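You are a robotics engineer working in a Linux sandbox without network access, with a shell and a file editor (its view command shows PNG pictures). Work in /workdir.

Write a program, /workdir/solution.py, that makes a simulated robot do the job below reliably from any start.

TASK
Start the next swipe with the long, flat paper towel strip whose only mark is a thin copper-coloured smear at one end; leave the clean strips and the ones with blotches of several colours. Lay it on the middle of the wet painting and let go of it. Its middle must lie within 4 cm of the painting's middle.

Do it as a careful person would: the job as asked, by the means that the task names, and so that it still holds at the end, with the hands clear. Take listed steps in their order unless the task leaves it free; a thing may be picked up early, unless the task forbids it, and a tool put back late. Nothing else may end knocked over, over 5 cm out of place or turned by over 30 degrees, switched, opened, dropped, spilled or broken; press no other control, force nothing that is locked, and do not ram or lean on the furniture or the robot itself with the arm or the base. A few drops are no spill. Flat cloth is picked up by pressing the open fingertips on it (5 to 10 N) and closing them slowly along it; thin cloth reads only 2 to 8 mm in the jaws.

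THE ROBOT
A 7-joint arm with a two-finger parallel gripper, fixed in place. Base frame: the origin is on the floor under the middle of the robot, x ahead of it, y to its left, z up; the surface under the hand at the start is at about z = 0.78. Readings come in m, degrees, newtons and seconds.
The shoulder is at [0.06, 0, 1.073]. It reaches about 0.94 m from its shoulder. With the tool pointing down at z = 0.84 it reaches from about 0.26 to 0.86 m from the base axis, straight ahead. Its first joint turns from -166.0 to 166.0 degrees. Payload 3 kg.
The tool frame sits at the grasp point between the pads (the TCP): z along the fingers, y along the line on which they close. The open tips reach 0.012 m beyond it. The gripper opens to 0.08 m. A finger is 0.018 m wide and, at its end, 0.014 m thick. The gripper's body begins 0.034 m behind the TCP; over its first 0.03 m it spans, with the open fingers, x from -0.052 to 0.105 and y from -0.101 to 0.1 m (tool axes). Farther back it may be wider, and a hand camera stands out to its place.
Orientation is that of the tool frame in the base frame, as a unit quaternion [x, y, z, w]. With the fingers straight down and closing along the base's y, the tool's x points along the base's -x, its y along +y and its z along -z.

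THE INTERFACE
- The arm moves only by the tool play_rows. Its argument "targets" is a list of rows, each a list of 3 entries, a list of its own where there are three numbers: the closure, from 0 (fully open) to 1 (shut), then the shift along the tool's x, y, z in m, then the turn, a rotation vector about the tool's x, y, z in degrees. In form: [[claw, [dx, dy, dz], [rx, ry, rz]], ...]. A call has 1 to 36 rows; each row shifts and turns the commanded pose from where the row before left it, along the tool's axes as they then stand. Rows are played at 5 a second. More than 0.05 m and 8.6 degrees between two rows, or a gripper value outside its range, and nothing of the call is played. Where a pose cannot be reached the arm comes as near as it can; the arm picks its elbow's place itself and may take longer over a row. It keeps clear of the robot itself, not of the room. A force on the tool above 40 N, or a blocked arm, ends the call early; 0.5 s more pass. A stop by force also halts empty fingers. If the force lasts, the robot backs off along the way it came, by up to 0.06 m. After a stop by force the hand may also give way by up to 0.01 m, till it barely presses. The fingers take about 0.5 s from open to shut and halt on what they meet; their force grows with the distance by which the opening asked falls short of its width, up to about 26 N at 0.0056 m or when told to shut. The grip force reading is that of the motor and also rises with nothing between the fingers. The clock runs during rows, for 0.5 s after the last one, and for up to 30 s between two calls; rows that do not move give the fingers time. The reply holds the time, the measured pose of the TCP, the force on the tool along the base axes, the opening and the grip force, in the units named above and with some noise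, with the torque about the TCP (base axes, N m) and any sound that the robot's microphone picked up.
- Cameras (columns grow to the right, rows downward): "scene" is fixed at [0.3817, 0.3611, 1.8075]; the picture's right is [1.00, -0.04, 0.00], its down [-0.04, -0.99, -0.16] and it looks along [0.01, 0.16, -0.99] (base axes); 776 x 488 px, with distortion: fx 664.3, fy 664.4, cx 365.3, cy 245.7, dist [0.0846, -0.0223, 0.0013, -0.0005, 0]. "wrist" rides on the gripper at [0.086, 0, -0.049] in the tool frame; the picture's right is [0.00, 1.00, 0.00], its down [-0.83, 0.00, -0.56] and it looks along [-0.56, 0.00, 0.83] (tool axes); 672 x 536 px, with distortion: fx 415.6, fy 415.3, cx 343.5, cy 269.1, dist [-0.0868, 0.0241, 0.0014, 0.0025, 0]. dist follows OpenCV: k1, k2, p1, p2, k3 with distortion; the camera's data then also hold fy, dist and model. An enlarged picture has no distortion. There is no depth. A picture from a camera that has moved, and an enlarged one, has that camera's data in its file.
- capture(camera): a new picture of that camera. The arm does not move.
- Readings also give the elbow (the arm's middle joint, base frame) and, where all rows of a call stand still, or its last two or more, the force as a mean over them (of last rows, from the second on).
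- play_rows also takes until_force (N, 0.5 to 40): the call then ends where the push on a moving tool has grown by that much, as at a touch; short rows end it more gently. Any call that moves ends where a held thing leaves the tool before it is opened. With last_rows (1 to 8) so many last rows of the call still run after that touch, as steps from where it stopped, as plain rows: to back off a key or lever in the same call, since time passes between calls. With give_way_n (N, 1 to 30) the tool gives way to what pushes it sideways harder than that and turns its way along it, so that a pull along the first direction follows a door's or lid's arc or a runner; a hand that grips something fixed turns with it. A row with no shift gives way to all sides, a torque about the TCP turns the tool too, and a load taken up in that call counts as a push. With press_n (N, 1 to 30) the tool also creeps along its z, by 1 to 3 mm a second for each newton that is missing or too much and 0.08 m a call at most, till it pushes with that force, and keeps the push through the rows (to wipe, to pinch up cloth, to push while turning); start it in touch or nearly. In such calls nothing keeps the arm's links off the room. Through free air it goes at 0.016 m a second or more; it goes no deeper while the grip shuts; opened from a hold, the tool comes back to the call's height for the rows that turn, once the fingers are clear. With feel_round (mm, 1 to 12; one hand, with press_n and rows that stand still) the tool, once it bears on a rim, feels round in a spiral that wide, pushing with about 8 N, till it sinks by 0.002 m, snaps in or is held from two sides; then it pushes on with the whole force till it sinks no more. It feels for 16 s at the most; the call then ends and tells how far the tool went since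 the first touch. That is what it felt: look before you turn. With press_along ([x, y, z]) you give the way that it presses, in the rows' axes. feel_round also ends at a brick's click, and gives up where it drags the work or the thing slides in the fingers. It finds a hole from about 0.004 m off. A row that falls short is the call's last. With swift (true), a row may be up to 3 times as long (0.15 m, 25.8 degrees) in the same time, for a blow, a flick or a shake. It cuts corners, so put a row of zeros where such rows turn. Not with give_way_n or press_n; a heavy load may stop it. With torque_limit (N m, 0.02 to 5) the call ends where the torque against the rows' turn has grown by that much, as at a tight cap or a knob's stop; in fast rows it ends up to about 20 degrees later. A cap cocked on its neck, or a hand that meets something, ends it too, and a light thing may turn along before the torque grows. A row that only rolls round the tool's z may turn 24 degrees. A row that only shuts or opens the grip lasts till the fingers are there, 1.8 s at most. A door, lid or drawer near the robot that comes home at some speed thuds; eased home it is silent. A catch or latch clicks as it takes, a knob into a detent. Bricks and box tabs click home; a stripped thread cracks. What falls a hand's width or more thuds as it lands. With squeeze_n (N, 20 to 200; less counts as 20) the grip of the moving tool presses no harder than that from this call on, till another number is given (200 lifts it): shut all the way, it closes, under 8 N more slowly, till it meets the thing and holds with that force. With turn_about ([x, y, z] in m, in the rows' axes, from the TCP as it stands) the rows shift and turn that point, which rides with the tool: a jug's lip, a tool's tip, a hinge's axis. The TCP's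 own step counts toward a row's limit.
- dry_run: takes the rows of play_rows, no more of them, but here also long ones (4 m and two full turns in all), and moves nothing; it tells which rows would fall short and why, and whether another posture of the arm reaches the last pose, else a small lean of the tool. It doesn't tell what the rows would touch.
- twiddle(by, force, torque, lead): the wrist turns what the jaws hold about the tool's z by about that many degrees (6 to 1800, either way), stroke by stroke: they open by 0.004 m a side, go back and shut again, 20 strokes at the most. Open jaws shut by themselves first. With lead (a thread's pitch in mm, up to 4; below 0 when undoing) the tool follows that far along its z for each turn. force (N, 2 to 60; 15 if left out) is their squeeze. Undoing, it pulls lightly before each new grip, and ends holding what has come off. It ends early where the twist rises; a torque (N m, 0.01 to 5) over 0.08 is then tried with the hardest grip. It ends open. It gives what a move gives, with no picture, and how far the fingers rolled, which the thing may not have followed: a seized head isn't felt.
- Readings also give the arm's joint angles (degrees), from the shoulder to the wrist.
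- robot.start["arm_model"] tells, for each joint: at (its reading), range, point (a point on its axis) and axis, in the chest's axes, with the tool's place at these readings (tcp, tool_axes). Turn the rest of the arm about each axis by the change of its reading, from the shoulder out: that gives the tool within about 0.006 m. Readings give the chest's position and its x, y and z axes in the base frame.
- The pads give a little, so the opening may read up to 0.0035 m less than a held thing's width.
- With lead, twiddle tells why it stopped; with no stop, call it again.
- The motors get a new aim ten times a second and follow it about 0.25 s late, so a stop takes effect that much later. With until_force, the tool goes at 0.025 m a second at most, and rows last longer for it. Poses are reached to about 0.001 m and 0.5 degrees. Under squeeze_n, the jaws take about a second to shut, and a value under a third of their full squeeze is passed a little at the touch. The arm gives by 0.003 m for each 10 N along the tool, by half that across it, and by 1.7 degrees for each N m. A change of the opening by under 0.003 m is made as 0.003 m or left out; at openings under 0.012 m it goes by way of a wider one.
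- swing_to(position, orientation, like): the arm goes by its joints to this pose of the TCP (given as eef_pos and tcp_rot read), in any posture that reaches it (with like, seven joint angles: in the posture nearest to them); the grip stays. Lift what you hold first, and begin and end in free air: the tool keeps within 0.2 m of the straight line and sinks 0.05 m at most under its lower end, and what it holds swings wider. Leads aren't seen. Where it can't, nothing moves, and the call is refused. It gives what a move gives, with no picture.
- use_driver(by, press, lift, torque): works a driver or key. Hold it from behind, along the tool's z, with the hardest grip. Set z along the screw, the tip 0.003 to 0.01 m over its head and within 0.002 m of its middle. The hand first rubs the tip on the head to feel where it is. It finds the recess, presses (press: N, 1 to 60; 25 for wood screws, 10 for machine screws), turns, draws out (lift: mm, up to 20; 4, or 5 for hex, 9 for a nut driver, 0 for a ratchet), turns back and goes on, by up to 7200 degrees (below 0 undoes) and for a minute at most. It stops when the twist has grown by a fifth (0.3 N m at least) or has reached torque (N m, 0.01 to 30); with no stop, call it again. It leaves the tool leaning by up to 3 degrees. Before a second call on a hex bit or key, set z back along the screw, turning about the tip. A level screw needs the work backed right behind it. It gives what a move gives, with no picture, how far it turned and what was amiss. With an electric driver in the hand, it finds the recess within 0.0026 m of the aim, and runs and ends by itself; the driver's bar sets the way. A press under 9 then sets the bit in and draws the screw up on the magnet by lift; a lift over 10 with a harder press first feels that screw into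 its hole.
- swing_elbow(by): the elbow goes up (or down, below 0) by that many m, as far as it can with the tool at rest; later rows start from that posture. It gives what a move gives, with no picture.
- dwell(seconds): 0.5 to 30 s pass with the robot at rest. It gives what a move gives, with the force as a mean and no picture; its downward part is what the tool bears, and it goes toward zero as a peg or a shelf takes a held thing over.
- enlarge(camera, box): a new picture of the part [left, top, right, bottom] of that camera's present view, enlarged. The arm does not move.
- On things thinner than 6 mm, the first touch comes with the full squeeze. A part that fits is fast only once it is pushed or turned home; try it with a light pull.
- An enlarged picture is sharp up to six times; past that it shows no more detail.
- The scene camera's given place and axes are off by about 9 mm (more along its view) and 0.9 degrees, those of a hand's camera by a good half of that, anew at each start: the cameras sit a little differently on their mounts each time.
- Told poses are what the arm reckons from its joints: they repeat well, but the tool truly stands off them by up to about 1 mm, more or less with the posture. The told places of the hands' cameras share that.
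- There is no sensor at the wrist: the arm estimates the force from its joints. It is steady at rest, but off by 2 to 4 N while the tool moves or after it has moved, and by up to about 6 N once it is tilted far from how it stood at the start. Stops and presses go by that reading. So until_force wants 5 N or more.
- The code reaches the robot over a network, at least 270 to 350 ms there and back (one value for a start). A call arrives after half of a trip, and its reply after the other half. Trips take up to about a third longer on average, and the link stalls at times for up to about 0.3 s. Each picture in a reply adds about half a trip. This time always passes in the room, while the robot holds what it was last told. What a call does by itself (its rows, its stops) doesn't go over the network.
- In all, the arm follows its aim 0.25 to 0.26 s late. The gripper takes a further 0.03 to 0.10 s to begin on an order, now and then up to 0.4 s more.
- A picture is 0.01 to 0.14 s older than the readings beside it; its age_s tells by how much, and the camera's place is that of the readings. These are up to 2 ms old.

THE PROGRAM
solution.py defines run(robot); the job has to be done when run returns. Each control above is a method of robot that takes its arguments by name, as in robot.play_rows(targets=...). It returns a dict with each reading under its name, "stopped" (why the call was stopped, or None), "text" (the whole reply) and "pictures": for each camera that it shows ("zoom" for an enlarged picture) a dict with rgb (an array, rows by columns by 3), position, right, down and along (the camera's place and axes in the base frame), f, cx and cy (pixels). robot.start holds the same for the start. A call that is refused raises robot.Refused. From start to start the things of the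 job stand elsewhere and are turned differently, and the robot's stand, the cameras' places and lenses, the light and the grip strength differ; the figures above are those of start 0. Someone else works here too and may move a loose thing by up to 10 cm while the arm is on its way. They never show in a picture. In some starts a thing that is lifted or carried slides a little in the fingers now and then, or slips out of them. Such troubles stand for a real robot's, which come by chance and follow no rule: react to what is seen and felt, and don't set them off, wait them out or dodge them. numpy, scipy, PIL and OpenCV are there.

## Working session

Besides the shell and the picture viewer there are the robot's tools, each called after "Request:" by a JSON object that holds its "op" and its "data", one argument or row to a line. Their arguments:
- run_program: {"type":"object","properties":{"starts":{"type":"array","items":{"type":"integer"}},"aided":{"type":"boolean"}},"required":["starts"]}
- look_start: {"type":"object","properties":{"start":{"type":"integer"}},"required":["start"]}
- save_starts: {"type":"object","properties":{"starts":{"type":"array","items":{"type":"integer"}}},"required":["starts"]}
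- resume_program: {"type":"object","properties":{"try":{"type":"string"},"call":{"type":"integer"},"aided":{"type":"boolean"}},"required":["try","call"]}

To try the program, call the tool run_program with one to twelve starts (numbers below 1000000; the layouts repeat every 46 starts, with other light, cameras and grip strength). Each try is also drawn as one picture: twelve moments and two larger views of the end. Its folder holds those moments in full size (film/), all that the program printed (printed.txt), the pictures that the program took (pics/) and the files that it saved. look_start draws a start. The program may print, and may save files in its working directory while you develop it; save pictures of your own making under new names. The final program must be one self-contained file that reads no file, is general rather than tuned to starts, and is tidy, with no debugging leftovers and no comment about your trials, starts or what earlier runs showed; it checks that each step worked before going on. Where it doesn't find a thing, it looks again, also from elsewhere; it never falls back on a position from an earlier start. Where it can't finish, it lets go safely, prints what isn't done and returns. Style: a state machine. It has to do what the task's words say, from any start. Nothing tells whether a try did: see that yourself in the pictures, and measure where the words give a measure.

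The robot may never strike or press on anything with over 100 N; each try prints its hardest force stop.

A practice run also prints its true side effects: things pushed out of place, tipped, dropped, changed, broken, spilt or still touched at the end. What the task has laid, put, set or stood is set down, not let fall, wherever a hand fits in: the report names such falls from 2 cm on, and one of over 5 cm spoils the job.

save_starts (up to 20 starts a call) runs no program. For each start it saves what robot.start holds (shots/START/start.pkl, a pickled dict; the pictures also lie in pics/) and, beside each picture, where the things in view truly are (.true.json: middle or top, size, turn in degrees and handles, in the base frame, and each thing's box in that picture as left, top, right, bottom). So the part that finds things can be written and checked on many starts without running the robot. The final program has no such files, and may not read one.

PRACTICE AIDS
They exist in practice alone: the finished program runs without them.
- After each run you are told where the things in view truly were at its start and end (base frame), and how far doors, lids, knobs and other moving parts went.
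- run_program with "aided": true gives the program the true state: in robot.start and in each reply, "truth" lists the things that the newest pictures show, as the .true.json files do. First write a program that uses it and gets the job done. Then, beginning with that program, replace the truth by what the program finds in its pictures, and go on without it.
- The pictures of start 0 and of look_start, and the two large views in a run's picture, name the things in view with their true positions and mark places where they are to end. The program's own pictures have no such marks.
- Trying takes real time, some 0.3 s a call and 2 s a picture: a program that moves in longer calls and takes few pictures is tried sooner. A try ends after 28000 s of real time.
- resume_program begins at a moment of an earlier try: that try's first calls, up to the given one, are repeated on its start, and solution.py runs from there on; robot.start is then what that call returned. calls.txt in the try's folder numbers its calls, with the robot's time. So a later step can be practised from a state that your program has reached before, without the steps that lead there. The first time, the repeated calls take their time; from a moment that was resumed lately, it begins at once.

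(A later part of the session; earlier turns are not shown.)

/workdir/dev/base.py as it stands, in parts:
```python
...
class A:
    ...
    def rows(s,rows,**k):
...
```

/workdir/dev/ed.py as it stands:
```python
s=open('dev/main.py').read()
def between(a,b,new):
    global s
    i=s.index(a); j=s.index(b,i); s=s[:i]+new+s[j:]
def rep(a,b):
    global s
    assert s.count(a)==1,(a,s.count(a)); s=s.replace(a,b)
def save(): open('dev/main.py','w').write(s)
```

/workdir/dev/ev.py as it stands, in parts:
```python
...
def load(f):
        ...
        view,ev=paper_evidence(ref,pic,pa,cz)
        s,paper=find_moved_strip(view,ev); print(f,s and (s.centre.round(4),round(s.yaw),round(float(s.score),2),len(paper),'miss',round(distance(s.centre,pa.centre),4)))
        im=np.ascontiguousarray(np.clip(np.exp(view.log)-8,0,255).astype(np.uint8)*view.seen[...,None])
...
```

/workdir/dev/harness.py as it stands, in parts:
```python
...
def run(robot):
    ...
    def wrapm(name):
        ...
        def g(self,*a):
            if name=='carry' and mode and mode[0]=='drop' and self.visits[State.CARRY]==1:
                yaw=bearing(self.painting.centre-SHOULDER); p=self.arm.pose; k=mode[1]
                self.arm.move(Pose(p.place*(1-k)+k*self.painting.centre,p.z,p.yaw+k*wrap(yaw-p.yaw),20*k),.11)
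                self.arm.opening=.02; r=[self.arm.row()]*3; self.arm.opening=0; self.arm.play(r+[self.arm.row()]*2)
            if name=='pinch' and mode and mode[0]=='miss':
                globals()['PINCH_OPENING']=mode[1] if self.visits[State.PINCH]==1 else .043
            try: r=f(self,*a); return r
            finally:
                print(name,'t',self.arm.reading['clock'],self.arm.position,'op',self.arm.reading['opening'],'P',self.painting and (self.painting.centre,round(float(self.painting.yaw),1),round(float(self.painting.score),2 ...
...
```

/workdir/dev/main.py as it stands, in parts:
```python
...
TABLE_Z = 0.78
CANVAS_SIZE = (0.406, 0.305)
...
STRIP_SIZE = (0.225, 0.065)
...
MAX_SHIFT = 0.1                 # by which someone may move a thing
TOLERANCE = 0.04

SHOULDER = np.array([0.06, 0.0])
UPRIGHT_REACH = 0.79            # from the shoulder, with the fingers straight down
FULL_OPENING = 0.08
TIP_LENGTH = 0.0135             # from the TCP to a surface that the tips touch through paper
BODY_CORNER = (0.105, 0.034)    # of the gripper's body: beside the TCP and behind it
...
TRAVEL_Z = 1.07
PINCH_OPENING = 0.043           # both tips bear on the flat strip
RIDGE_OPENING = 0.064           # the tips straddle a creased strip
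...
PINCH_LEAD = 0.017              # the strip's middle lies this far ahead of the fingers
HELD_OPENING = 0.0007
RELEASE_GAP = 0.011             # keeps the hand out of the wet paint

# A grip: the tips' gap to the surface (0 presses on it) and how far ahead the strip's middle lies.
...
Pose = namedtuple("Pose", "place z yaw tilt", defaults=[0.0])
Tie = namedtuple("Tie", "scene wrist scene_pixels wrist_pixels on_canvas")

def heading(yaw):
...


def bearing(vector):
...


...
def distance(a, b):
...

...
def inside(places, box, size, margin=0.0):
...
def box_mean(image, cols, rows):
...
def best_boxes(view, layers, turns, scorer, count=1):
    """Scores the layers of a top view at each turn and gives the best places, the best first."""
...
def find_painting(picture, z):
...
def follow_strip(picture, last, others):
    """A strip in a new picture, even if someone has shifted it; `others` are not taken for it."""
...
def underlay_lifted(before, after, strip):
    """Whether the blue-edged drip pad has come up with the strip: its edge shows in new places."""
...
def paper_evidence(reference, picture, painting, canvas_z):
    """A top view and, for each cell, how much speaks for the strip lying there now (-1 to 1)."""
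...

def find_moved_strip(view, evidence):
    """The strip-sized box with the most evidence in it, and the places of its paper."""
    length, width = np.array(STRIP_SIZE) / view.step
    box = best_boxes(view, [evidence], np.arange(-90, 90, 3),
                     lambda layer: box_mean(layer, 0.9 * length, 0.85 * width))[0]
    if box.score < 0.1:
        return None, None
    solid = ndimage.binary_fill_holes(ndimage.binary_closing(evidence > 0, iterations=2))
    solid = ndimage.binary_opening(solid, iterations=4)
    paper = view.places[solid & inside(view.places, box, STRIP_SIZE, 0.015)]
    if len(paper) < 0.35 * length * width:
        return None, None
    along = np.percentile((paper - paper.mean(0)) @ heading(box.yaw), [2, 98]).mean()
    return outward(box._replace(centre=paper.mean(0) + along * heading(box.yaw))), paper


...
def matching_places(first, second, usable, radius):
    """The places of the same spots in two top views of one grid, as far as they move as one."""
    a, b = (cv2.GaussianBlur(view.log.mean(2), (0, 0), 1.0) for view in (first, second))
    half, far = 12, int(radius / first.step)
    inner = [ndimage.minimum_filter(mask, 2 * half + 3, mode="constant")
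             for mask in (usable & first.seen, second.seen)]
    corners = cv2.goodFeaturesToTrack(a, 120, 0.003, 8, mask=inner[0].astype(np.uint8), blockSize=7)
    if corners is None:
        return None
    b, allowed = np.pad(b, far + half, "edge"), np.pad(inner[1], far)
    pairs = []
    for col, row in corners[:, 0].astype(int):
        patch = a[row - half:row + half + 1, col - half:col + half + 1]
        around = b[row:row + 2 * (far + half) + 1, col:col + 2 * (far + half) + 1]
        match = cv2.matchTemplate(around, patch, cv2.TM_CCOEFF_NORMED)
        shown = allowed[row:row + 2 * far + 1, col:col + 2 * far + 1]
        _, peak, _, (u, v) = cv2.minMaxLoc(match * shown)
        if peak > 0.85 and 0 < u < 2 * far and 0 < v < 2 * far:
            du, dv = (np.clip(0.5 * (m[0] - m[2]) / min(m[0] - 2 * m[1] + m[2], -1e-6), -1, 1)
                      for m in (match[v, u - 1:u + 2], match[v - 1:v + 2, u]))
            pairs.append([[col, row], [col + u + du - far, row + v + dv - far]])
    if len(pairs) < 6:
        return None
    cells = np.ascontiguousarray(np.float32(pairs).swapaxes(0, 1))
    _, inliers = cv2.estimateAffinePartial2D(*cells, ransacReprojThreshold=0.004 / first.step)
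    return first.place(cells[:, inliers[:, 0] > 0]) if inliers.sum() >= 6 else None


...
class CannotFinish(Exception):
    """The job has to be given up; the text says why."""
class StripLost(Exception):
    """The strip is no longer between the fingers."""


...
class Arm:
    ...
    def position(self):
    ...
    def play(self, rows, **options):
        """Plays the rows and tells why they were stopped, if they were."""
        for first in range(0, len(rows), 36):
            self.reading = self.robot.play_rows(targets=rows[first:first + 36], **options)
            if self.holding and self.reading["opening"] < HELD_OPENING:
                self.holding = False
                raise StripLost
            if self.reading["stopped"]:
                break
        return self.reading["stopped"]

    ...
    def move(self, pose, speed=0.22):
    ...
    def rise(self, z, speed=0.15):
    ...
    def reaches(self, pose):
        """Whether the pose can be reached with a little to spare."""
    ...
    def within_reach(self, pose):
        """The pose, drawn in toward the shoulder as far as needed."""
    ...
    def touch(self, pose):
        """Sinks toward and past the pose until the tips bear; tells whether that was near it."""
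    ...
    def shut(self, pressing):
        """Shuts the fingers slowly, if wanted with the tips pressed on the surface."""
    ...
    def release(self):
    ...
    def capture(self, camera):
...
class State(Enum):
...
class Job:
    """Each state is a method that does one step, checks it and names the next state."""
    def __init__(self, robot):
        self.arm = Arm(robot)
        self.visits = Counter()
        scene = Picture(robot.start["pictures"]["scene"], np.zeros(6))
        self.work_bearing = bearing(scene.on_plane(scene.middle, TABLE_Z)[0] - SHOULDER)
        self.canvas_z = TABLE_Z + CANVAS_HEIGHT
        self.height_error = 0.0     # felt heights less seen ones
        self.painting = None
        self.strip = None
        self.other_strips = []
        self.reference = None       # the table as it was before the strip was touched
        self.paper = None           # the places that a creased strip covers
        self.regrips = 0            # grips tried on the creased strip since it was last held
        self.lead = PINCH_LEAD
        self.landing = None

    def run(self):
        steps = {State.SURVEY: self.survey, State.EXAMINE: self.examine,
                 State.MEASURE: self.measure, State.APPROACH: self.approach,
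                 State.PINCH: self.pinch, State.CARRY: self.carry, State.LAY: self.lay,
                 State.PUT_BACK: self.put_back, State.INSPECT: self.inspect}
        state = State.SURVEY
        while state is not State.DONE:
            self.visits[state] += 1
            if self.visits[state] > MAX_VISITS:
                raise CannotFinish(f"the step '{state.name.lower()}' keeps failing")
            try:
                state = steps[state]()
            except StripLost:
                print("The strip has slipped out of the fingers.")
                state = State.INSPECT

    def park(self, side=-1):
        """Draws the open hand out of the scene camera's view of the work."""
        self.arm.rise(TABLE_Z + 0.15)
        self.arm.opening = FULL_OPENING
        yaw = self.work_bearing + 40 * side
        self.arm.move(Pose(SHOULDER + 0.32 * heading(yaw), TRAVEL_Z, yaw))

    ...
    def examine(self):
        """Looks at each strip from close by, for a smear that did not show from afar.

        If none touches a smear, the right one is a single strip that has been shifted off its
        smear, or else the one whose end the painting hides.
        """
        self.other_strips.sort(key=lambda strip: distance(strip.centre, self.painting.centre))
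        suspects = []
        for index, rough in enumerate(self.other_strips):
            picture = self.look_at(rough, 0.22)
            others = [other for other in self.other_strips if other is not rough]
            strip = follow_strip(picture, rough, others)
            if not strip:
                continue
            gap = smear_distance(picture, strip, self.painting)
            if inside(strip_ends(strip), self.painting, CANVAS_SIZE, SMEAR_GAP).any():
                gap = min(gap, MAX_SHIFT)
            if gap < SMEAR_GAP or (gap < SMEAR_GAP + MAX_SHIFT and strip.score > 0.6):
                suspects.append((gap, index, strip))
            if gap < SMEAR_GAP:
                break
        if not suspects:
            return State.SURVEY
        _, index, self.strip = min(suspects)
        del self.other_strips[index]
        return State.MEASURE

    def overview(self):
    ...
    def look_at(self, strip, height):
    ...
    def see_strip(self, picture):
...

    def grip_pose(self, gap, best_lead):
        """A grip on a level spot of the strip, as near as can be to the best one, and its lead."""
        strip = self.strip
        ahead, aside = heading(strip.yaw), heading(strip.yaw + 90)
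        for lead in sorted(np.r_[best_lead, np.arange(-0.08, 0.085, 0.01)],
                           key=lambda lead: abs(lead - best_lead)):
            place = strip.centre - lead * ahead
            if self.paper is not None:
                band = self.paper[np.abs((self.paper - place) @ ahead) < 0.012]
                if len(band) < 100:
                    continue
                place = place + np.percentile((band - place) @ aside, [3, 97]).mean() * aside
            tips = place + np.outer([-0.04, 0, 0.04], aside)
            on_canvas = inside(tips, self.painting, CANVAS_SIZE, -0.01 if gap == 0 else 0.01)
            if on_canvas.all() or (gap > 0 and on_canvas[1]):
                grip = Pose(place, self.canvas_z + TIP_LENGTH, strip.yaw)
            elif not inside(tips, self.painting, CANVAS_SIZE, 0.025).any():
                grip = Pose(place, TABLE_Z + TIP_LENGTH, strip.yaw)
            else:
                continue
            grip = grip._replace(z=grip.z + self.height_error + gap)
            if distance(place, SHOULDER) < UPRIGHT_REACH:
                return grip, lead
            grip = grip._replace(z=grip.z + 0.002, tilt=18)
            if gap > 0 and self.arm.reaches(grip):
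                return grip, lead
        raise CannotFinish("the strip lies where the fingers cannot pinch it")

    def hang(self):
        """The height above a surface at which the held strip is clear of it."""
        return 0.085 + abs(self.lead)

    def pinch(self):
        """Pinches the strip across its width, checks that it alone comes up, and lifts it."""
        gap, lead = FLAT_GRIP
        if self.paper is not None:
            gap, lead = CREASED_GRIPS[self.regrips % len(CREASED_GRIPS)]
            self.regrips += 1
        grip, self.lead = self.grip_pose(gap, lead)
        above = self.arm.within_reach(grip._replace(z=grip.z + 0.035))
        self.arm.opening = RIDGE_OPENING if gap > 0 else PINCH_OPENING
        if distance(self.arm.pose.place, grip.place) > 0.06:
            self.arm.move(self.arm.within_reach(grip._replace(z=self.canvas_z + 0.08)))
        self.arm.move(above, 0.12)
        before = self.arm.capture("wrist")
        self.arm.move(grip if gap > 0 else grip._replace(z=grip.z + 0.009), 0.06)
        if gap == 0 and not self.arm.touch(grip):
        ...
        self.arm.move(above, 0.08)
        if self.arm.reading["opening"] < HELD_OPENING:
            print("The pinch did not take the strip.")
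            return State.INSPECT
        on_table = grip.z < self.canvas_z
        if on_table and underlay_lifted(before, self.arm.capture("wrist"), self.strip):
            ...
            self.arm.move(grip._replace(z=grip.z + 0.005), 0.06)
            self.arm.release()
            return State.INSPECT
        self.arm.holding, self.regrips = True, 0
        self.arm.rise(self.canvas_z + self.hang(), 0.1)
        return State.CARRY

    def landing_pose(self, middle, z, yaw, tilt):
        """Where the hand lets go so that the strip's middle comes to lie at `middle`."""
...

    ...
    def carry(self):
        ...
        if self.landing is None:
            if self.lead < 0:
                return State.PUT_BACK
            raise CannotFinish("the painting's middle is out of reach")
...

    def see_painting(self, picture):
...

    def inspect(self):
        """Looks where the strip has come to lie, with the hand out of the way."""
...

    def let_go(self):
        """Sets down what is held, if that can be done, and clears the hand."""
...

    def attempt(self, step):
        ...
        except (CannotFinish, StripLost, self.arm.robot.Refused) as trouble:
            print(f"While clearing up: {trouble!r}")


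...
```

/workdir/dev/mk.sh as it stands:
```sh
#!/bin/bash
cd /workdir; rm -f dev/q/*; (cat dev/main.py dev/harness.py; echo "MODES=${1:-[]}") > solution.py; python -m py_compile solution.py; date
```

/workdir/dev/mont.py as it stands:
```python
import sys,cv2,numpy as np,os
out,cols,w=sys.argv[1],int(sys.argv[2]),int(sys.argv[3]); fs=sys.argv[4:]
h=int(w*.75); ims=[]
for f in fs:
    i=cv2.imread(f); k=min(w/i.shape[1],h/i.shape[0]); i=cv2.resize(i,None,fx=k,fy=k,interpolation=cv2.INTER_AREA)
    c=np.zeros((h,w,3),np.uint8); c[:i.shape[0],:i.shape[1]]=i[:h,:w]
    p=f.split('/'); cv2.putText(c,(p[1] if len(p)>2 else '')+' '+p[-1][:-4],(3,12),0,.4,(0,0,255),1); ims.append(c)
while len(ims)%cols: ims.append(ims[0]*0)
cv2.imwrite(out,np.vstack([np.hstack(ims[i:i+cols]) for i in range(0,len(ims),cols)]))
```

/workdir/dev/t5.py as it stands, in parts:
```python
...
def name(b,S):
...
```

Request:
{"op": "run_program", "data": {
  "starts": [14,6,26,17]
}}

```text
start 14: the program ran to its end; ended at 97 s after 48 calls; force stops 0; side effects: none; picture: runs/018_start14/film.png
truly, at the start (base frame, m): copper-stained paper strip middle [0.238, 0.542, 0.781], its own corners [[0.347, 0.584, 0.782], [0.307, 0.636, 0.782], [0.128, 0.5, 0.78], [0.169, 0.449, 0.787]], 100% lying open; wet painting middle [0.56, 0.748, 0.801], turned -135.0 degrees; paper towel strip middle [0.339, 0.339, 0.78], its own corners [[0.407, 0.245, 0.78], [0.445, 0.291, 0.78], [0.271, 0.434, 0.78], [0.233, 0.387, 0.78]], 100% lying open; used paper strip middle [0.251, 0.685, 0.783], its own corners [[0.271, 0.607, 0.782], [0.318, 0.64, 0.782], [0.229, 0.763, 0.782], [0.185, 0.732, 0.782]], 100% lying open; used paper strip middle [0.219, 0.755, 0.785], its own corners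 [[0.193, 0.682, 0.782], [0.259, 0.685, 0.782], [0.231, 0.758, 0.784], [0.173, 0.789, 0.787]], 84% lying open; torch igniter middle [-0.053, 0.76, 0.908], slid to -0.0 (shut 0.0, open 0.006); torch gas knob middle [-0.071, 0.778, 0.936], turned to 0.0 degrees (shut 0.0, open 90.0); butane torch middle [-0.085, 0.792, 0.853], turned 135.0 degrees
truly, at the end (base frame, m): copper-stained paper strip middle [0.553, 0.76, 0.826], its own corners [[0.623, 0.849, 0.822], [0.56, 0.869, 0.821], [0.476, 0.688, 0.826], [0.528, 0.65, 0.823]], 88% lying open; wet painting middle [0.56, 0.748, 0.801], turned -135.0 degrees; paper towel strip middle [0.339, 0.339, 0.78], its own corners [[0.407, 0.245, 0.78], [0.445, 0.291, 0.78], [0.271, 0.434, 0.78], [0.233, 0.387, 0.78]], 100% lying open; dial middle [0.615, -0.035, 0.828], turned to 0.0 degrees (shut 0.0, open 355.0); kitchen timer middle [0.615, -0.035, 0.797], turned 150.0 degrees; paper towel strip middle [0.654, 0.281, 0.785], its own corners [[0.767, 0.303, 0.791], [0.742, 0.357, 0.783], [0.539, 0.259, 0.78], [0.566, 0.205, 0.78]], 100% lying open; paper towel strip middle [0.648, 0.298, 0.781], its own corners [[0.721, 0.365, 0.781], [0.669, 0.395, 0.782], [0.575, 0.23, 0.78], [0.627, 0.2, 0.78]], 100% lying open
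truly, parts that move: torch igniter slides from 0 (shut) to 6 (open) mm: -0 at the start, -0 to -0 on the way, -0 at the end; torch gas knob turns from 0 (shut) to 90 (open) degrees: 0 at the start, 0 to 0 on the way, 0 at the end; dial turns from 0 (shut) to 355 (open) degrees: 0 at the start, 0 to 0 on the way, 0 at the end
MODE ('drop', 0.55)
The strip has slipped out of the fingers.
The strip's middle lies 20.1 cm from the painting's middle.
The strip's middle lies 1.4 cm from the painting's middle.
Done: the strip lies on the middle of the painting and the hand is clear.

start 6: the program ran to its end; ended at 92 s after 37 calls; force stops 0; side effects: none; picture: runs/018_start6/film.png
truly, at the start (base frame, m): copper-stained paper strip middle [0.202, 0.507, 0.781], its own corners [[0.312, 0.548, 0.782], [0.272, 0.601, 0.782], [0.093, 0.465, 0.78], [0.133, 0.413, 0.787]], 100% lying open; wet painting middle [0.576, 0.66, 0.801], turned 53.0 degrees; paper towel strip middle [0.304, 0.304, 0.78], its own corners [[0.372, 0.21, 0.78], [0.41, 0.256, 0.78], [0.236, 0.399, 0.78], [0.198, 0.352, 0.78]], 100% lying open; drip pad middle [0.486, 0.626, 0.781], its own corners [[0.89, 0.618, 0.781], [0.478, 1.03, 0.781], [0.082, 0.634, 0.781], [0.494, 0.222, 0.781]], 100% lying open; used paper strip middle [0.215, 0.65, 0.783], its own corners [[0.235, 0.571, 0.782], [0.283, 0.605, 0.782], [0.194, 0.728, 0.782], [0.149, 0.697, 0.782]], 100% lying open; paper towel strip middle [0.614, 0.272, 0.78], its own corners [[0.674, 0.339, 0.78], [0.618, 0.361, 0.782], [0.555, 0.204, 0.78], [0.61, 0.181, 0.78]], 100% lying open; paper towel strip middle [0.617, 0.271, 0.782], its own corners [[0.705, 0.347, 0.781], [0.656, 0.381, 0.781], [0.528, 0.196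, 0.78], [0.578, 0.162, 0.78]], 100% lying open; paper towel strip middle [0.613, 0.262, 0.781], its own corners [[0.686, 0.33, 0.781], [0.634, 0.36, 0.782], [0.54, 0.195, 0.78], [0.592, 0.165, 0.78]], 100% lying open; paper towel strip middle [0.62, 0.264, 0.783], its own corners [[0.727, 0.308, 0.78], [0.691, 0.356, 0.783], [0.512, 0.219, 0.78], [0.549, 0.171, 0.782]], 100% lying open; paper towel strip middle [0.629, 0.273, 0.782], its own corners [[0.731, 0.329, 0.78], [0.689, 0.373, 0.781], [0.527, 0.217, 0.781], [0.569, 0.173, 0.782]], 100% lying open; paper towel strip middle [0.618, 0.246, 0.785], its own corners [[0.732, 0.268, 0.791], [0.707, 0.321, 0.783], [0.504, 0.224, 0.78], [0.53, 0.17, 0.78]], 100% lying open; paper towel strip middle [0.638, 0.283, 0.781], its own corners [[0.719, 0.366, 0.78], [0.667, 0.396, 0.782], [0.556, 0.2, 0.781], [0.608, 0.17, 0.781]], 100% lying open; old paint brush middle [0.661, 0.221, 0.789], turned 42.0 degrees; used paper strip middle [0.184, 0.72, 0.785], its own corners [[0.158, 0.646, 0.782], [0.224, 0.65, 0.782], [0.195, 0.722, 0.784], [0.137, 0.754, 0.787]], 84% lying open; silicone spatula middle [0.739, 0.443, 0.836], turned -98.0 degrees
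truly, at the end (base frame, m): copper-stained paper strip middle [0.56, 0.653, 0.829], its own corners [[0.603, 0.616, 0.821], [0.545, 0.648, 0.821], [0.489, 0.667, 0.83], [0.493, 0.606, 0.837]], 56% lying open; wet painting middle [0.576, 0.66, 0.801], turned 53.0 degrees; dial middle [0.58, -0.071, 0.828], turned to 0.0 degrees (shut 0.0, open 355.0); kitchen timer middle [0.58, -0.071, 0.797], turned 150.0 degrees; paper towel strip middle [0.304, 0.304, 0.78], its own corners [[0.372, 0.21, 0.78], [0.41, 0.256, 0.78], [0.236, 0.399, 0.78], [0.198, 0.352, 0.78]], 100% lying open; paper towel strip middle [0.618, 0.246, 0.785], its own corners [[0.732, 0.268, 0.791], [0.707, 0.321, 0.783], [0.504, 0.224, 0.78], [0.53, 0.17, 0.78]], 100% lying open; ball stylus middle [0.656, 0.186, 0.786], turned 46.0 degrees; water spray bottle trigger middle [0.735, -0.136, 0.96], turned to -0.0 degrees (shut 0.0, open 20.0); old paint brush middle [0.661, 0.221, 0.789], turned 42.0 degrees; paper towel strip middle [0.613, 0.262, 0.781], its own corners [[0.686, 0.33, 0.781], [0.634, 0.36, 0.782], [0.54, 0.195, 0.78], [0.592, 0.165, 0.78]], 100% lying open; paper towel strip middle [0.62, 0.264, 0.783], its own corners [[0.727, 0.308, 0.78], [0.691, 0.356, 0.783], [0.512, 0.219, 0.78], [0.549, 0.171, 0.782]], 100% lying open; paper towel strip middle [0.614, 0.272, 0.78], its own corners [[0.674, 0.339, 0.78], [0.618, 0.361, 0.782], [0.555, 0.204, 0.78], [0.61, 0.181, 0.78]], 100% lying open; paper towel strip middle [0.617, 0.271, 0.782], its own corners [[0.705, 0.347, 0.781], [0.656, 0.381, 0.781], [0.528, 0.196, 0.78], [0.578, 0.162, 0.78]], 100% lying open; paper towel strip middle [0.629, 0.273, 0.782], its own corners [[0.731, 0.329, 0.78], [0.689, 0.373, 0.781], [0.527,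 0.217, 0.781], [0.569, 0.173, 0.782]], 100% lying open; ball stylus middle [0.693, 0.202, 0.785], turned 50.0 degrees
truly, parts that move: dial turns from 0 (shut) to 355 (open) degrees: 0 at the start, 0 to 0 on the way, 0 at the end; water spray bottle trigger turns from 0 (shut) to 20 (open) degrees: -0 at the start, -0 to -0 on the way, -0 at the end; torch igniter slides from 0 (shut) to 6 (open) mm: -0 at the start, -0 to -0 on the way, -0 at the end; torch gas knob turns from 0 (shut) to 90 (open) degrees: 0 at the start, 0 to 0 on the way, 0 at the end
MODE ('miss', 0.03)
The pinch did not take the strip.
The strip's middle lies 41.6 cm from the painting's middle.
The strip's middle lies 2.7 cm from the painting's middle.
Done: the strip lies on the middle of the painting and the hand is clear.

start 26: the program ran to its end; ended at 101 s after 43 calls; force stops 0; side effects: none; picture: runs/018_start26/film.png
truly, at the start (base frame, m): copper-stained paper strip middle [0.273, 0.436, 0.781], its own corners [[0.382, 0.477, 0.782], [0.343, 0.53, 0.782], [0.164, 0.394, 0.78], [0.204, 0.342, 0.787]], 100% lying open; wet painting middle [0.643, 0.615, 0.801], turned 56.0 degrees; used paper strip middle [0.286, 0.579, 0.783], its own corners [[0.306, 0.501, 0.782], [0.353, 0.534, 0.782], [0.264, 0.657, 0.782], [0.22, 0.626, 0.782]], 100% lying open; used paper strip middle [0.255, 0.649, 0.785], its own corners [[0.229, 0.576, 0.782], [0.294, 0.579, 0.782], [0.266, 0.652, 0.784], [0.208, 0.683, 0.787]], 84% lying open; paper towel strip middle [0.375, 0.233, 0.78], its own corners [[0.443, 0.139, 0.78], [0.481, 0.185, 0.78], [0.307, 0.328, 0.78], [0.269, 0.281, 0.78]], 100% lying open; drip pad middle [0.556, 0.555, 0.781], its own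 corners [[0.96, 0.547, 0.781], [0.549, 0.959, 0.781], [0.153, 0.563, 0.781], [0.564, 0.151, 0.781]], 100% lying open; silicone spatula middle [0.243, 0.813, 0.834], turned 175.0 degrees; paint cup middle [0.284, 0.81, 0.802], turned 135.0 degrees
truly, at the end (base frame, m): copper-stained paper strip middle [0.641, 0.616, 0.825], its own corners [[0.725, 0.688, 0.822], [0.665, 0.715, 0.821], [0.55, 0.566, 0.825], [0.592, 0.518, 0.821]], 86% lying open; wet painting middle [0.643, 0.615, 0.801], turned 56.0 degrees; paper towel strip middle [0.375, 0.233, 0.78], its own corners [[0.443, 0.139, 0.78], [0.481, 0.185, 0.78], [0.307, 0.328, 0.78], [0.269, 0.281, 0.78]], 100% lying open; paper towel strip middle [0.689, 0.175, 0.785], its own corners [[0.803, 0.197, 0.791], [0.777, 0.251, 0.783], [0.575, 0.153, 0.78], [0.601, 0.099, 0.78]], 100% lying open; dial middle [0.651, -0.141, 0.828], turned to 0.0 degrees (shut 0.0, open 355.0); paper towel strip middle [0.683, 0.192, 0.781], its own corners [[0.756, 0.259, 0.781], [0.704, 0.289, 0.782], [0.61, 0.124, 0.78], [0.663, 0.094, 0.78]], 100% lying open; paper towel strip middle [0.685, 0.201, 0.78], its own corners [[0.745, 0.268, 0.78], [0.689, 0.291, 0.782], [0.625, 0.133, 0.78], [0.681, 0.111, 0.78]], 100% lying open; paper towel strip middle [0.691, 0.193, 0.783], its own corners [[0.798, 0.238, 0.78], [0.762, 0.285, 0.783], [0.583, 0.148, 0.78], [0.62, 0.101, 0.782]], 100% lying open; paper towel strip middle [0.687, 0.201, 0.782], its own corners [[0.776, 0.276, 0.781], [0.726, 0.31, 0.781], [0.599, 0.125, 0.78], [0.648, 0.091, 0.78]], 100% lying open
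truly, parts that move: dial turns from 0 (shut) to 355 (open) degrees: 0 at the start, 0 to 0 on the way, 0 at the end
MODE ('drop', 0.1)
The strip has slipped out of the fingers.
The strip's middle lies 35.4 cm from the painting's middle.
The strip's middle lies 0.8 cm from the painting's middle.
Done: the strip lies on the middle of the painting and the hand is clear.

start 17: the program ran to its end; ended at 93 s after 45 calls; force stops 0; side effects: none; picture: runs/018_start17/film.png
truly, at the start (base frame, m): copper-stained paper strip middle [0.238, 0.471, 0.781], its own corners [[0.347, 0.513, 0.782], [0.307, 0.565, 0.782], [0.128, 0.429, 0.78], [0.169, 0.378, 0.787]], 100% lying open; wet painting middle [0.61, 0.686, 0.801], turned -123.0 degrees; paper towel strip middle [0.339, 0.269, 0.78], its own corners [[0.407, 0.174, 0.78], [0.445, 0.221, 0.78], [0.271, 0.363, 0.78], [0.233, 0.317, 0.78]], 100% lying open; paper towel strip middle [0.65, 0.236, 0.78], its own corners [[0.709, 0.304, 0.78], [0.654, 0.326, 0.782], [0.59, 0.168, 0.78], [0.646, 0.146, 0.78]], 100% lying open; paper towel strip middle [0.648, 0.227, 0.781], its own corners [[0.721, 0.295, 0.781], [0.669, 0.324, 0.782], [0.575, 0.159, 0.78], [0.627, 0.13, 0.78]], 100% lying open; paper towel strip middle [0.652, 0.236, 0.782], its own corners [[0.74, 0.312, 0.781], [0.691, 0.346, 0.781], [0.563, 0.16, 0.78], [0.613, 0.126, 0.78]], 100% lying open; paper towel strip middle [0.655, 0.228, 0.783], its own corners [[0.763, 0.273, 0.78], [0.726, 0.32, 0.783], [0.548, 0.184, 0.78], [0.584, 0.136, 0.782]], 100% lying open; paper towel strip middle [0.654, 0.21, 0.785], its own corners [[0.767, 0.232, 0.791], [0.742, 0.286, 0.783], [0.539, 0.188, 0.78], [0.566, 0.134, 0.78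]], 100% lying open; used paper strip middle [0.251, 0.615, 0.783], its own corners [[0.271, 0.536, 0.782], [0.318, 0.569, 0.782], [0.229, 0.693, 0.782], [0.185, 0.661, 0.782]], 100% lying open; drip pad middle [0.521, 0.59, 0.781], its own corners [[0.925, 0.583, 0.781], [0.513, 0.994, 0.781], [0.117, 0.598, 0.781], [0.529, 0.187, 0.781]], 100% lying open; paper towel strip middle [0.665, 0.238, 0.782], its own corners [[0.766, 0.294, 0.78], [0.725, 0.337, 0.781], [0.563, 0.181, 0.781], [0.604, 0.138, 0.782]], 100% lying open; paper towel strip middle [0.673, 0.248, 0.781], its own corners [[0.755, 0.331, 0.78], [0.702, 0.36, 0.782], [0.591, 0.165, 0.781], [0.644, 0.135, 0.781]], 100% lying open; old paint brush middle [0.696, 0.185, 0.789], turned 42.0 degrees; ball stylus middle [0.691, 0.15, 0.786], turned 46.0 degrees
truly, at the end (base frame, m): copper-stained paper strip middle [0.612, 0.682, 0.826], its own corners [[0.709, 0.739, 0.824], [0.654, 0.771, 0.821], [0.515, 0.634, 0.822], [0.558, 0.587, 0.838]], 87% lying open; wet painting middle [0.61, 0.686, 0.801], turned -123.0 degrees; paper towel strip middle [0.339, 0.269, 0.78], its own corners [[0.407, 0.174, 0.78], [0.445, 0.221, 0.78], [0.271, 0.363, 0.78], [0.233, 0.317, 0.78]], 100% lying open; dial middle [0.615, -0.106, 0.828], turned to 0.0 degrees (shut 0.0, open 355.0); kitchen timer middle [0.615, -0.106, 0.797], turned 150.0 degrees; paper towel strip middle [0.654, 0.21, 0.785], its own corners [[0.767, 0.232, 0.791], [0.742, 0.286, 0.783], [0.539, 0.188, 0.78], [0.566, 0.134, 0.78]], 100% lying open; paper towel strip middle [0.648, 0.227, 0.781], its own corners [[0.721, 0.295, 0.781], [0.669, 0.324, 0.782], [0.575, 0.159, 0.78], [0.627, 0.13, 0.78]], 100% lying open; paper towel strip middle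 [0.655, 0.228, 0.783], its own corners [[0.763, 0.273, 0.78], [0.726, 0.32, 0.783], [0.548, 0.184, 0.78], [0.584, 0.136, 0.782]], 100% lying open; old paint brush middle [0.696, 0.185, 0.789], turned 42.0 degrees; paper towel strip middle [0.65, 0.236, 0.78], its own corners [[0.709, 0.304, 0.78], [0.654, 0.326, 0.782], [0.59, 0.168, 0.78], [0.646, 0.146, 0.78]], 100% lying open; paper towel strip middle [0.652, 0.236, 0.782], its own corners [[0.74, 0.312, 0.781], [0.691, 0.346, 0.781], [0.563, 0.16, 0.78], [0.613, 0.126, 0.78]], 100% lying open; ball stylus middle [0.691, 0.15, 0.786], turned 46.0 degrees; paper towel strip middle [0.665, 0.238, 0.782], its own corners [[0.766, 0.294, 0.78], [0.725, 0.337, 0.781], [0.563, 0.181, 0.781], [0.604, 0.138, 0.782]], 100% lying open
truly, parts that move: torch igniter slides from 0 (shut) to 6 (open) mm: -0 at the start, -0 to -0 on the way, -0 at the end; torch gas knob turns from 0 (shut) to 90 (open) degrees: 0 at the start, 0 to 0 on the way, 0 at the end; dial turns from 0 (shut) to 355 (open) degrees: 0 at the start, 0 to 0 on the way, 0 at the end
MODE ('drop', 0.75)
The strip has slipped out of the fingers.
The strip's middle lies 10.0 cm from the painting's middle.
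The strip's middle lies 0.8 cm from the painting's middle.
Done: the strip lies on the middle of the painting and the hand is clear.
```

```bash
cd /workdir; grep -h bluer runs/018_*/log.txt | tr '\n' ' '; sed 's/array//g; s/np.float64//g' runs/018_start6/log.txt | cut -c1-250 | tail -8; cd runs/018_start6; ls pics/*.png film | tr '\n' ' '; cd ../..; python dev/mont.py dev/o.png 4 390 $(ls runs/018_start6/pics/*.png | tail -7) $(ls runs/018_start6/film/* | tail -3 | head -1)
```

```text
  bluer 0 False   bluer 0 False   bluer 0 False   bluer 0 False   bluer 0 False approach t 26.3 [0.1625 0.4768 0.8604] op 0.0801 P (([0.5755, 0.6615]), 52.5, 0.75) S (([0.2031, 0.5078]), 37.5, 0.63) cz 0.8203 he 0.0000 lead 0.017  
pinch t 44.8 [0.1898 0.497  0.8257] op 0.0 P (([0.5755, 0.6615]), 52.5, 0.75) S (([0.2031, 0.5078]), 37.5, 0.63) cz 0.8203 he -0.0004 lead 0.017  
  match 120inspect t 50.6 [0.3744 0.0561 1.069 ] op 0.0799 P (([0.5755, 0.6615]), 52.5, 0.75) S (([0.1924, 0.4984]), 18.0, 0.73) cz 0.8203 he -0.0004 lead 0.017  
  bluer 0 False
pinch t 68.2 [0.177  0.4915 0.9227] op 0.0017 P (([0.5755, 0.6615]), 52.5, 0.75) S (([0.1924, 0.4984]), 18.0, 0.73) cz 0.8203 he -0.0004 lead 0.017  
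  match 38carry t 74.3 [0.5637 0.6509 0.9203] op 0.0017 P (([0.5755, 0.6615]), 52.5, 0.75) S (([0.1924, 0.4984]), 18.0, 0.73) cz 0.8203 he -0.0004 lead 0.017 Pose(place=([0.565 , 0.6481]), z=(0.844351330596711), yaw=(52.07218717806319), tilt=20) 
lay t 86.9 [0.5395 0.616  0.9445] op 0.0558 P (([0.5755, 0.6615]), 52.5, 0.75) S (([0.1924, 0.4984]), 18.0, 0.73) cz 0.8203 he -0.0004 lead 0.017  
  match 87inspect t 91.3 [0.3737 0.0562 1.07  ] op 0.0797 P (([0.5755, 0.6615]), 52.5, 0.75) S (([0.5508, 0.6511]), 6.0, 0.4) cz 0.8203 he -0.0004 lead 0.017  
pics/000_scene.png pics/000_wrist.png pics/001_scene.png pics/002_zoom.png pics/005_zoom.png pics/008_wrist.png pics/010_wrist.png pics/011_zoom.png pics/014_wrist.png pics/016_wrist.png pics/026_zoom.png pics/030_wrist.png pics/035_wrist.png pics/041_zoom.png pics/048_zoom.png  film: 00_0s.png 01_0s.png 02_6s.png 03_26s.png 04_32s.png 05_43s.png 06_51s.png 07_57s.png 08_64s.png 09_85s.png 10_91s.png 11_92s.png 
```

View /workdir/dev/o.png

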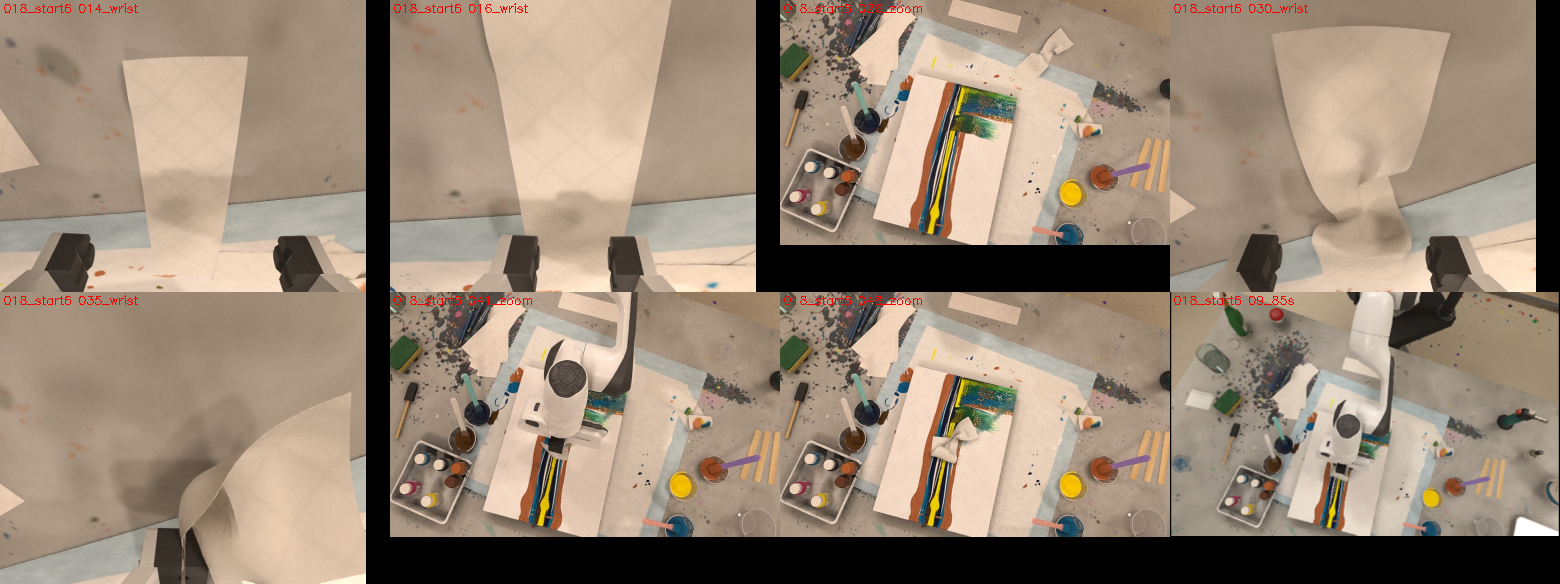

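```bash
cd /workdir; cat > dev/t.py <<'E'
from ev import *
import glob
for f in ['runs/014_start14/ev1.pkl','runs/014_start18/ev1.pkl','runs/018_start6/ev1.pkl','runs/018_start26/ev1.pkl']:
    ref,pic,pa,cz=load(f); a=follow_strip(pic,ref.strip,[]); print(f,round(float(ref.strip.score),2),a)
E
python dev/t.py; cat > dev/t.py <<'E'
from ed import *
rep('''FULL_OPENING = 0.08
''','''LEANING_REACH = 0.89            # with the hand leaning outward
FULL_OPENING = 0.08
''')
rep('''HELD_OPENING =''','''MAX_LEAD = 0.08
HELD_OPENING =''')
rep('''TOLERANCE = 0.04
''','''FLAT_SCORE = 0.6                # a single, uncreased strip fits its box at least this well
TOLERANCE = 0.04
''')
rep("strip.score > 0.6)","strip.score > FLAT_SCORE)")
between('''def find_moved_strip(''','''    if box.score < 0.1''','''def find_moved_strip(view, evidence, expected):
    """The strip-sized box with the most evidence near the expected places, and its paper."""
    length, width = np.array(STRIP_SIZE) / view.step
    away = np.min([np.linalg.norm(view.places - place, axis=2) for place in expected], axis=0)
    box = best_boxes(view, [evidence - 8 * np.maximum(away - 0.15, 0)], np.arange(-90, 90, 3),
                     lambda layer: box_mean(layer, 0.9 * length, 0.85 * width))[0]
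''')
rep('''    _, inliers = cv2.estimateAffinePartial2D(*cells, ransacReprojThreshold=0.004 / first.step)
    return first.place(cells[:, inliers[:, 0] > 0]) if inliers.sum() >= 6 else None
''','''    motion, inliers = cv2.estimateAffinePartial2D(*cells, ransacReprojThreshold=0.004 / first.step)
    if motion is None or inliers.sum() < 6 or abs(np.hypot(*motion[0, :2]) - 1) > 0.12:
        return None
    return first.place(cells[:, inliers[:, 0] > 0])
''')
rep('''    """The strip is no longer between the fingers."""
''','''    """The strip has left the fingers somewhere between two places."""

    def __init__(self, start, end):
        super().__init__("the strip has slipped out of the fingers")
        self.places = np.linspace(start, end, 8)
''')
rep('''            self.reading = self.robot.play_rows(targets=rows[first:first + 36], **options)
''','''            start = self.pose.place
            self.reading = self.robot.play_rows(targets=rows[first:first + 36], **options)
''')
rep("raise StripLost\n","raise StripLost(start, self.pose.place)\n")
rep('''            except StripLost:
                print("The strip has slipped out of the fingers.")
''','''            except StripLost as slip:
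                print("The strip has slipped out of the fingers.")
                self.expected = slip.places
''')
rep('''        self.regrips = 0   ''','''        self.expected = []          # where the hand has last left the strip
        self.regrips = 0   ''')
between('''    def grip_pose(self''','''    def hang(self)''','''    def needed_lead(self):
        """How far the strip's middle must lie ahead of the fingers to get to the painting's."""
        return min(distance(self.painting.centre, SHOULDER) - LEANING_REACH, MAX_LEAD)

    def plan_grip(self, gap, best_lead):
        """A grip on a level spot of the strip, as near as can be to the best one."""
        strip = self.strip
        ahead, aside = heading(strip.yaw), heading(strip.yaw + 90)
        for lead in sorted(np.r_[best_lead, np.linspace(-MAX_LEAD, MAX_LEAD, 17)],
                           key=lambda lead: abs(lead - best_lead)):
            place = strip.centre - lead * ahead
            if self.paper is not None:
                band = self.paper[np.abs((self.paper - place) @ ahead) < 0.012]
                if len(band) < 100:
                    continue
                place = place + np.percentile((band - place) @ aside, [3, 97]).mean() * aside
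            tips = place + np.outer([-0.04, 0, 0.04], aside)
            if inside(place, self.painting, CANVAS_SIZE, 0.01):
                surface, clearance = self.canvas_z, max(gap, PAINT_GAP)
            elif not inside(tips, self.painting, CANVAS_SIZE, 0.025).any():
                surface, clearance = TABLE_Z, gap
            else:
                continue
            pose = Pose(place, surface + self.height_error + TIP_LENGTH + clearance, strip.yaw)
            if distance(place, SHOULDER) < UPRIGHT_REACH:
                return Grip(pose, lead, pressing=clearance == 0)
            pose = pose._replace(z=pose.z + 0.002, tilt=18)
            if clearance > 0 and self.arm.reaches(pose):
                return Grip(pose, lead, pressing=False)
        raise CannotFinish("the strip lies where the fingers cannot pinch it")

''')
between('''        grip, self.lead = self.grip_pose(gap, lead)''','''    def landing_pose(''','''        grip, self.lead, pressing = self.plan_grip(gap, max(lead, self.needed_lead()))
        self.expected = [self.strip.centre]
        self.arm.opening = PINCH_OPENING if pressing else RIDGE_OPENING
        if distance(self.arm.pose.place, grip.place) > 0.06:
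            self.arm.move(self.arm.within_reach(grip._replace(z=self.canvas_z + 0.08)))
        above = self.arm.within_reach(grip._replace(z=grip.z + 0.035))
        self.arm.move(above, 0.12)
        before = self.arm.capture("wrist")
        self.arm.move(grip._replace(z=grip.z + 0.009) if pressing else grip, 0.06)
        if pressing and not self.arm.touch(grip):
            return self.missed("The fingers did not meet the table where it was expected.")
        self.arm.shut(pressing)
        if pressing:
            self.height_error += self.arm.position[2] - grip.z
        self.arm.move(above, 0.08)
        if self.arm.reading["opening"] < HELD_OPENING:
            return self.missed("The pinch did not take the strip.")
        on_table = grip.z < self.canvas_z
        if on_table and underlay_lifted(before, self.arm.capture("wrist"), self.strip):
            self.arm.move(grip._replace(z=grip.z + 0.005), 0.06)
            self.arm.release()
            return self.missed("The pinch took the drip pad too.")
        self.arm.holding, self.regrips = True, 0
        self.arm.rise(self.canvas_z + self.hang(), 0.1)
        return State.CARRY

    def missed(self, why):
        """The state after a failed pinch, which depends on whether the strip is still flat."""
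        print(why)
        if self.paper is None:
            self.arm.rise(TABLE_Z + 0.08)
            self.arm.opening = FULL_OPENING
            strip = self.see_strip(self.look_at(self.strip, 0.25))
            if strip and strip.score > FLAT_SCORE:
                self.strip = strip
                return State.APPROACH
        return State.INSPECT

''')
rep('''RELEASE_GAP = 0.011             # keeps the hand out of the wet paint
''','''RELEASE_GAP = 0.011             # keeps the hand out of the wet paint as it lets go
PAINT_GAP = 0.003               # the same as it grips
''')
rep('''Tie = namedtuple(''','''Grip = namedtuple("Grip", "pose lead pressing")
Tie = namedtuple(''')
rep('''            if self.lead < 0:
''','''            if self.lead < self.needed_lead() - 0.01:
''')
rep('''        self.arm.release()
        back =''','''        self.arm.release()
        self.expected = [self.landing.place + self.lead * heading(self.landing.yaw)]
        back =''')
between('''    def inspect(self):''','''    def let_go(self)''','''    def views_of_result(self):
        """Pictures of where the strip was left: with the hand to either side, then by the hand."""
        for side in (-1, 1):
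            self.park(side)
            yield self.overview()
        place = np.mean(self.expected, axis=0)
        yaw = bearing(place - SHOULDER)
        self.arm.move(self.arm.within_reach(Pose(place - 0.1 * heading(yaw), TRAVEL_Z, yaw, 5)))
        picture = self.arm.capture("wrist")
        self.park()
        yield picture

    def inspect(self):
        """Measures where the strip has come to lie."""
        for picture in self.views_of_result():
            painting = self.see_painting(picture) or find_painting(picture, self.canvas_z)
            if not painting:
                continue
            evidence = paper_evidence(self.reference, picture, painting, self.canvas_z)
            strip, paper = find_moved_strip(*evidence, self.expected)
            if strip:
                self.painting, self.strip, self.paper = painting, strip, paper
                miss = distance(strip.centre, painting.centre)
                print(f"The strip's middle lies {100 * miss:.1f} cm from the painting's middle.")
                return State.DONE if miss < TOLERANCE - 0.006 else State.PINCH
        raise CannotFinish("the strip was not found again")

''')
rep('''print(f"While clearing up: {trouble!r}")''','''print(f"While clearing up: {trouble}.")''')
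rep('''                raise CannotFinish(f"the step '{state.name.lower()}' keeps failing")
''','''                raise CannotFinish(self.trouble(state))
''')
rep('''    def park(self''','''    def trouble(self, state):
        if not (self.painting and self.strip):
            return f"the {'strip' if self.painting else 'painting'} was not found"
        return f"the step '{state.name.lower()}' keeps failing"

    def park(self''')
save()
h=open('dev/harness.py').read()
h=h.replace("            try: r=f(self,*a)","""            if name=='approach' and mode and mode[0]=='shift' and self.visits[State.APPROACH]==1:
                self.strip=self.strip._replace(centre=self.strip.centre+mode[1]*heading(self.strip.yaw+mode[2]),yaw=self.strip.yaw+20)
            if name=='pinch' and mode and mode[0]=='shift' and self.visits[State.PINCH]==1:
                self.strip=self.strip._replace(centre=self.strip.centre+.09*heading(self.strip.yaw+115))
            if name=='carry' and mode and mode[0]=='shift' and self.visits[State.CARRY]==1:
                self.painting=self.painting._replace(centre=self.painting.centre+.08*heading(self.strip.yaw+130))
            if name=='inspect' and mode and 'wrist' in mode:
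                import itertools
                self.views_of_result=lambda:itertools.islice(Job.views_of_result(self),2,None)
            try: r=f(self,*a)""")
open('dev/harness.py','w').write(h)
E
python dev/t.py; sed -i 's/find_moved_strip(view,ev)/find_moved_strip(view,ev,np.linspace(ref.strip.centre,pa.centre,8))/' dev/ev.py; dev/mk.sh "[('shift',0.08,90),('drop',0.2,'wrist')]"
```

```text
runs/014_start14/ev1.pkl 0.82 None
runs/014_start18/ev1.pkl 0.82 Box(centre=array([0.31161849, 0.5089274 ]), yaw=np.float64(19.0), score=np.float32(0.45818737))
runs/018_start6/ev1.pkl 0.83 None
runs/018_start26/ev1.pkl 0.76 None
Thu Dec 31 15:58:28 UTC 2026
```

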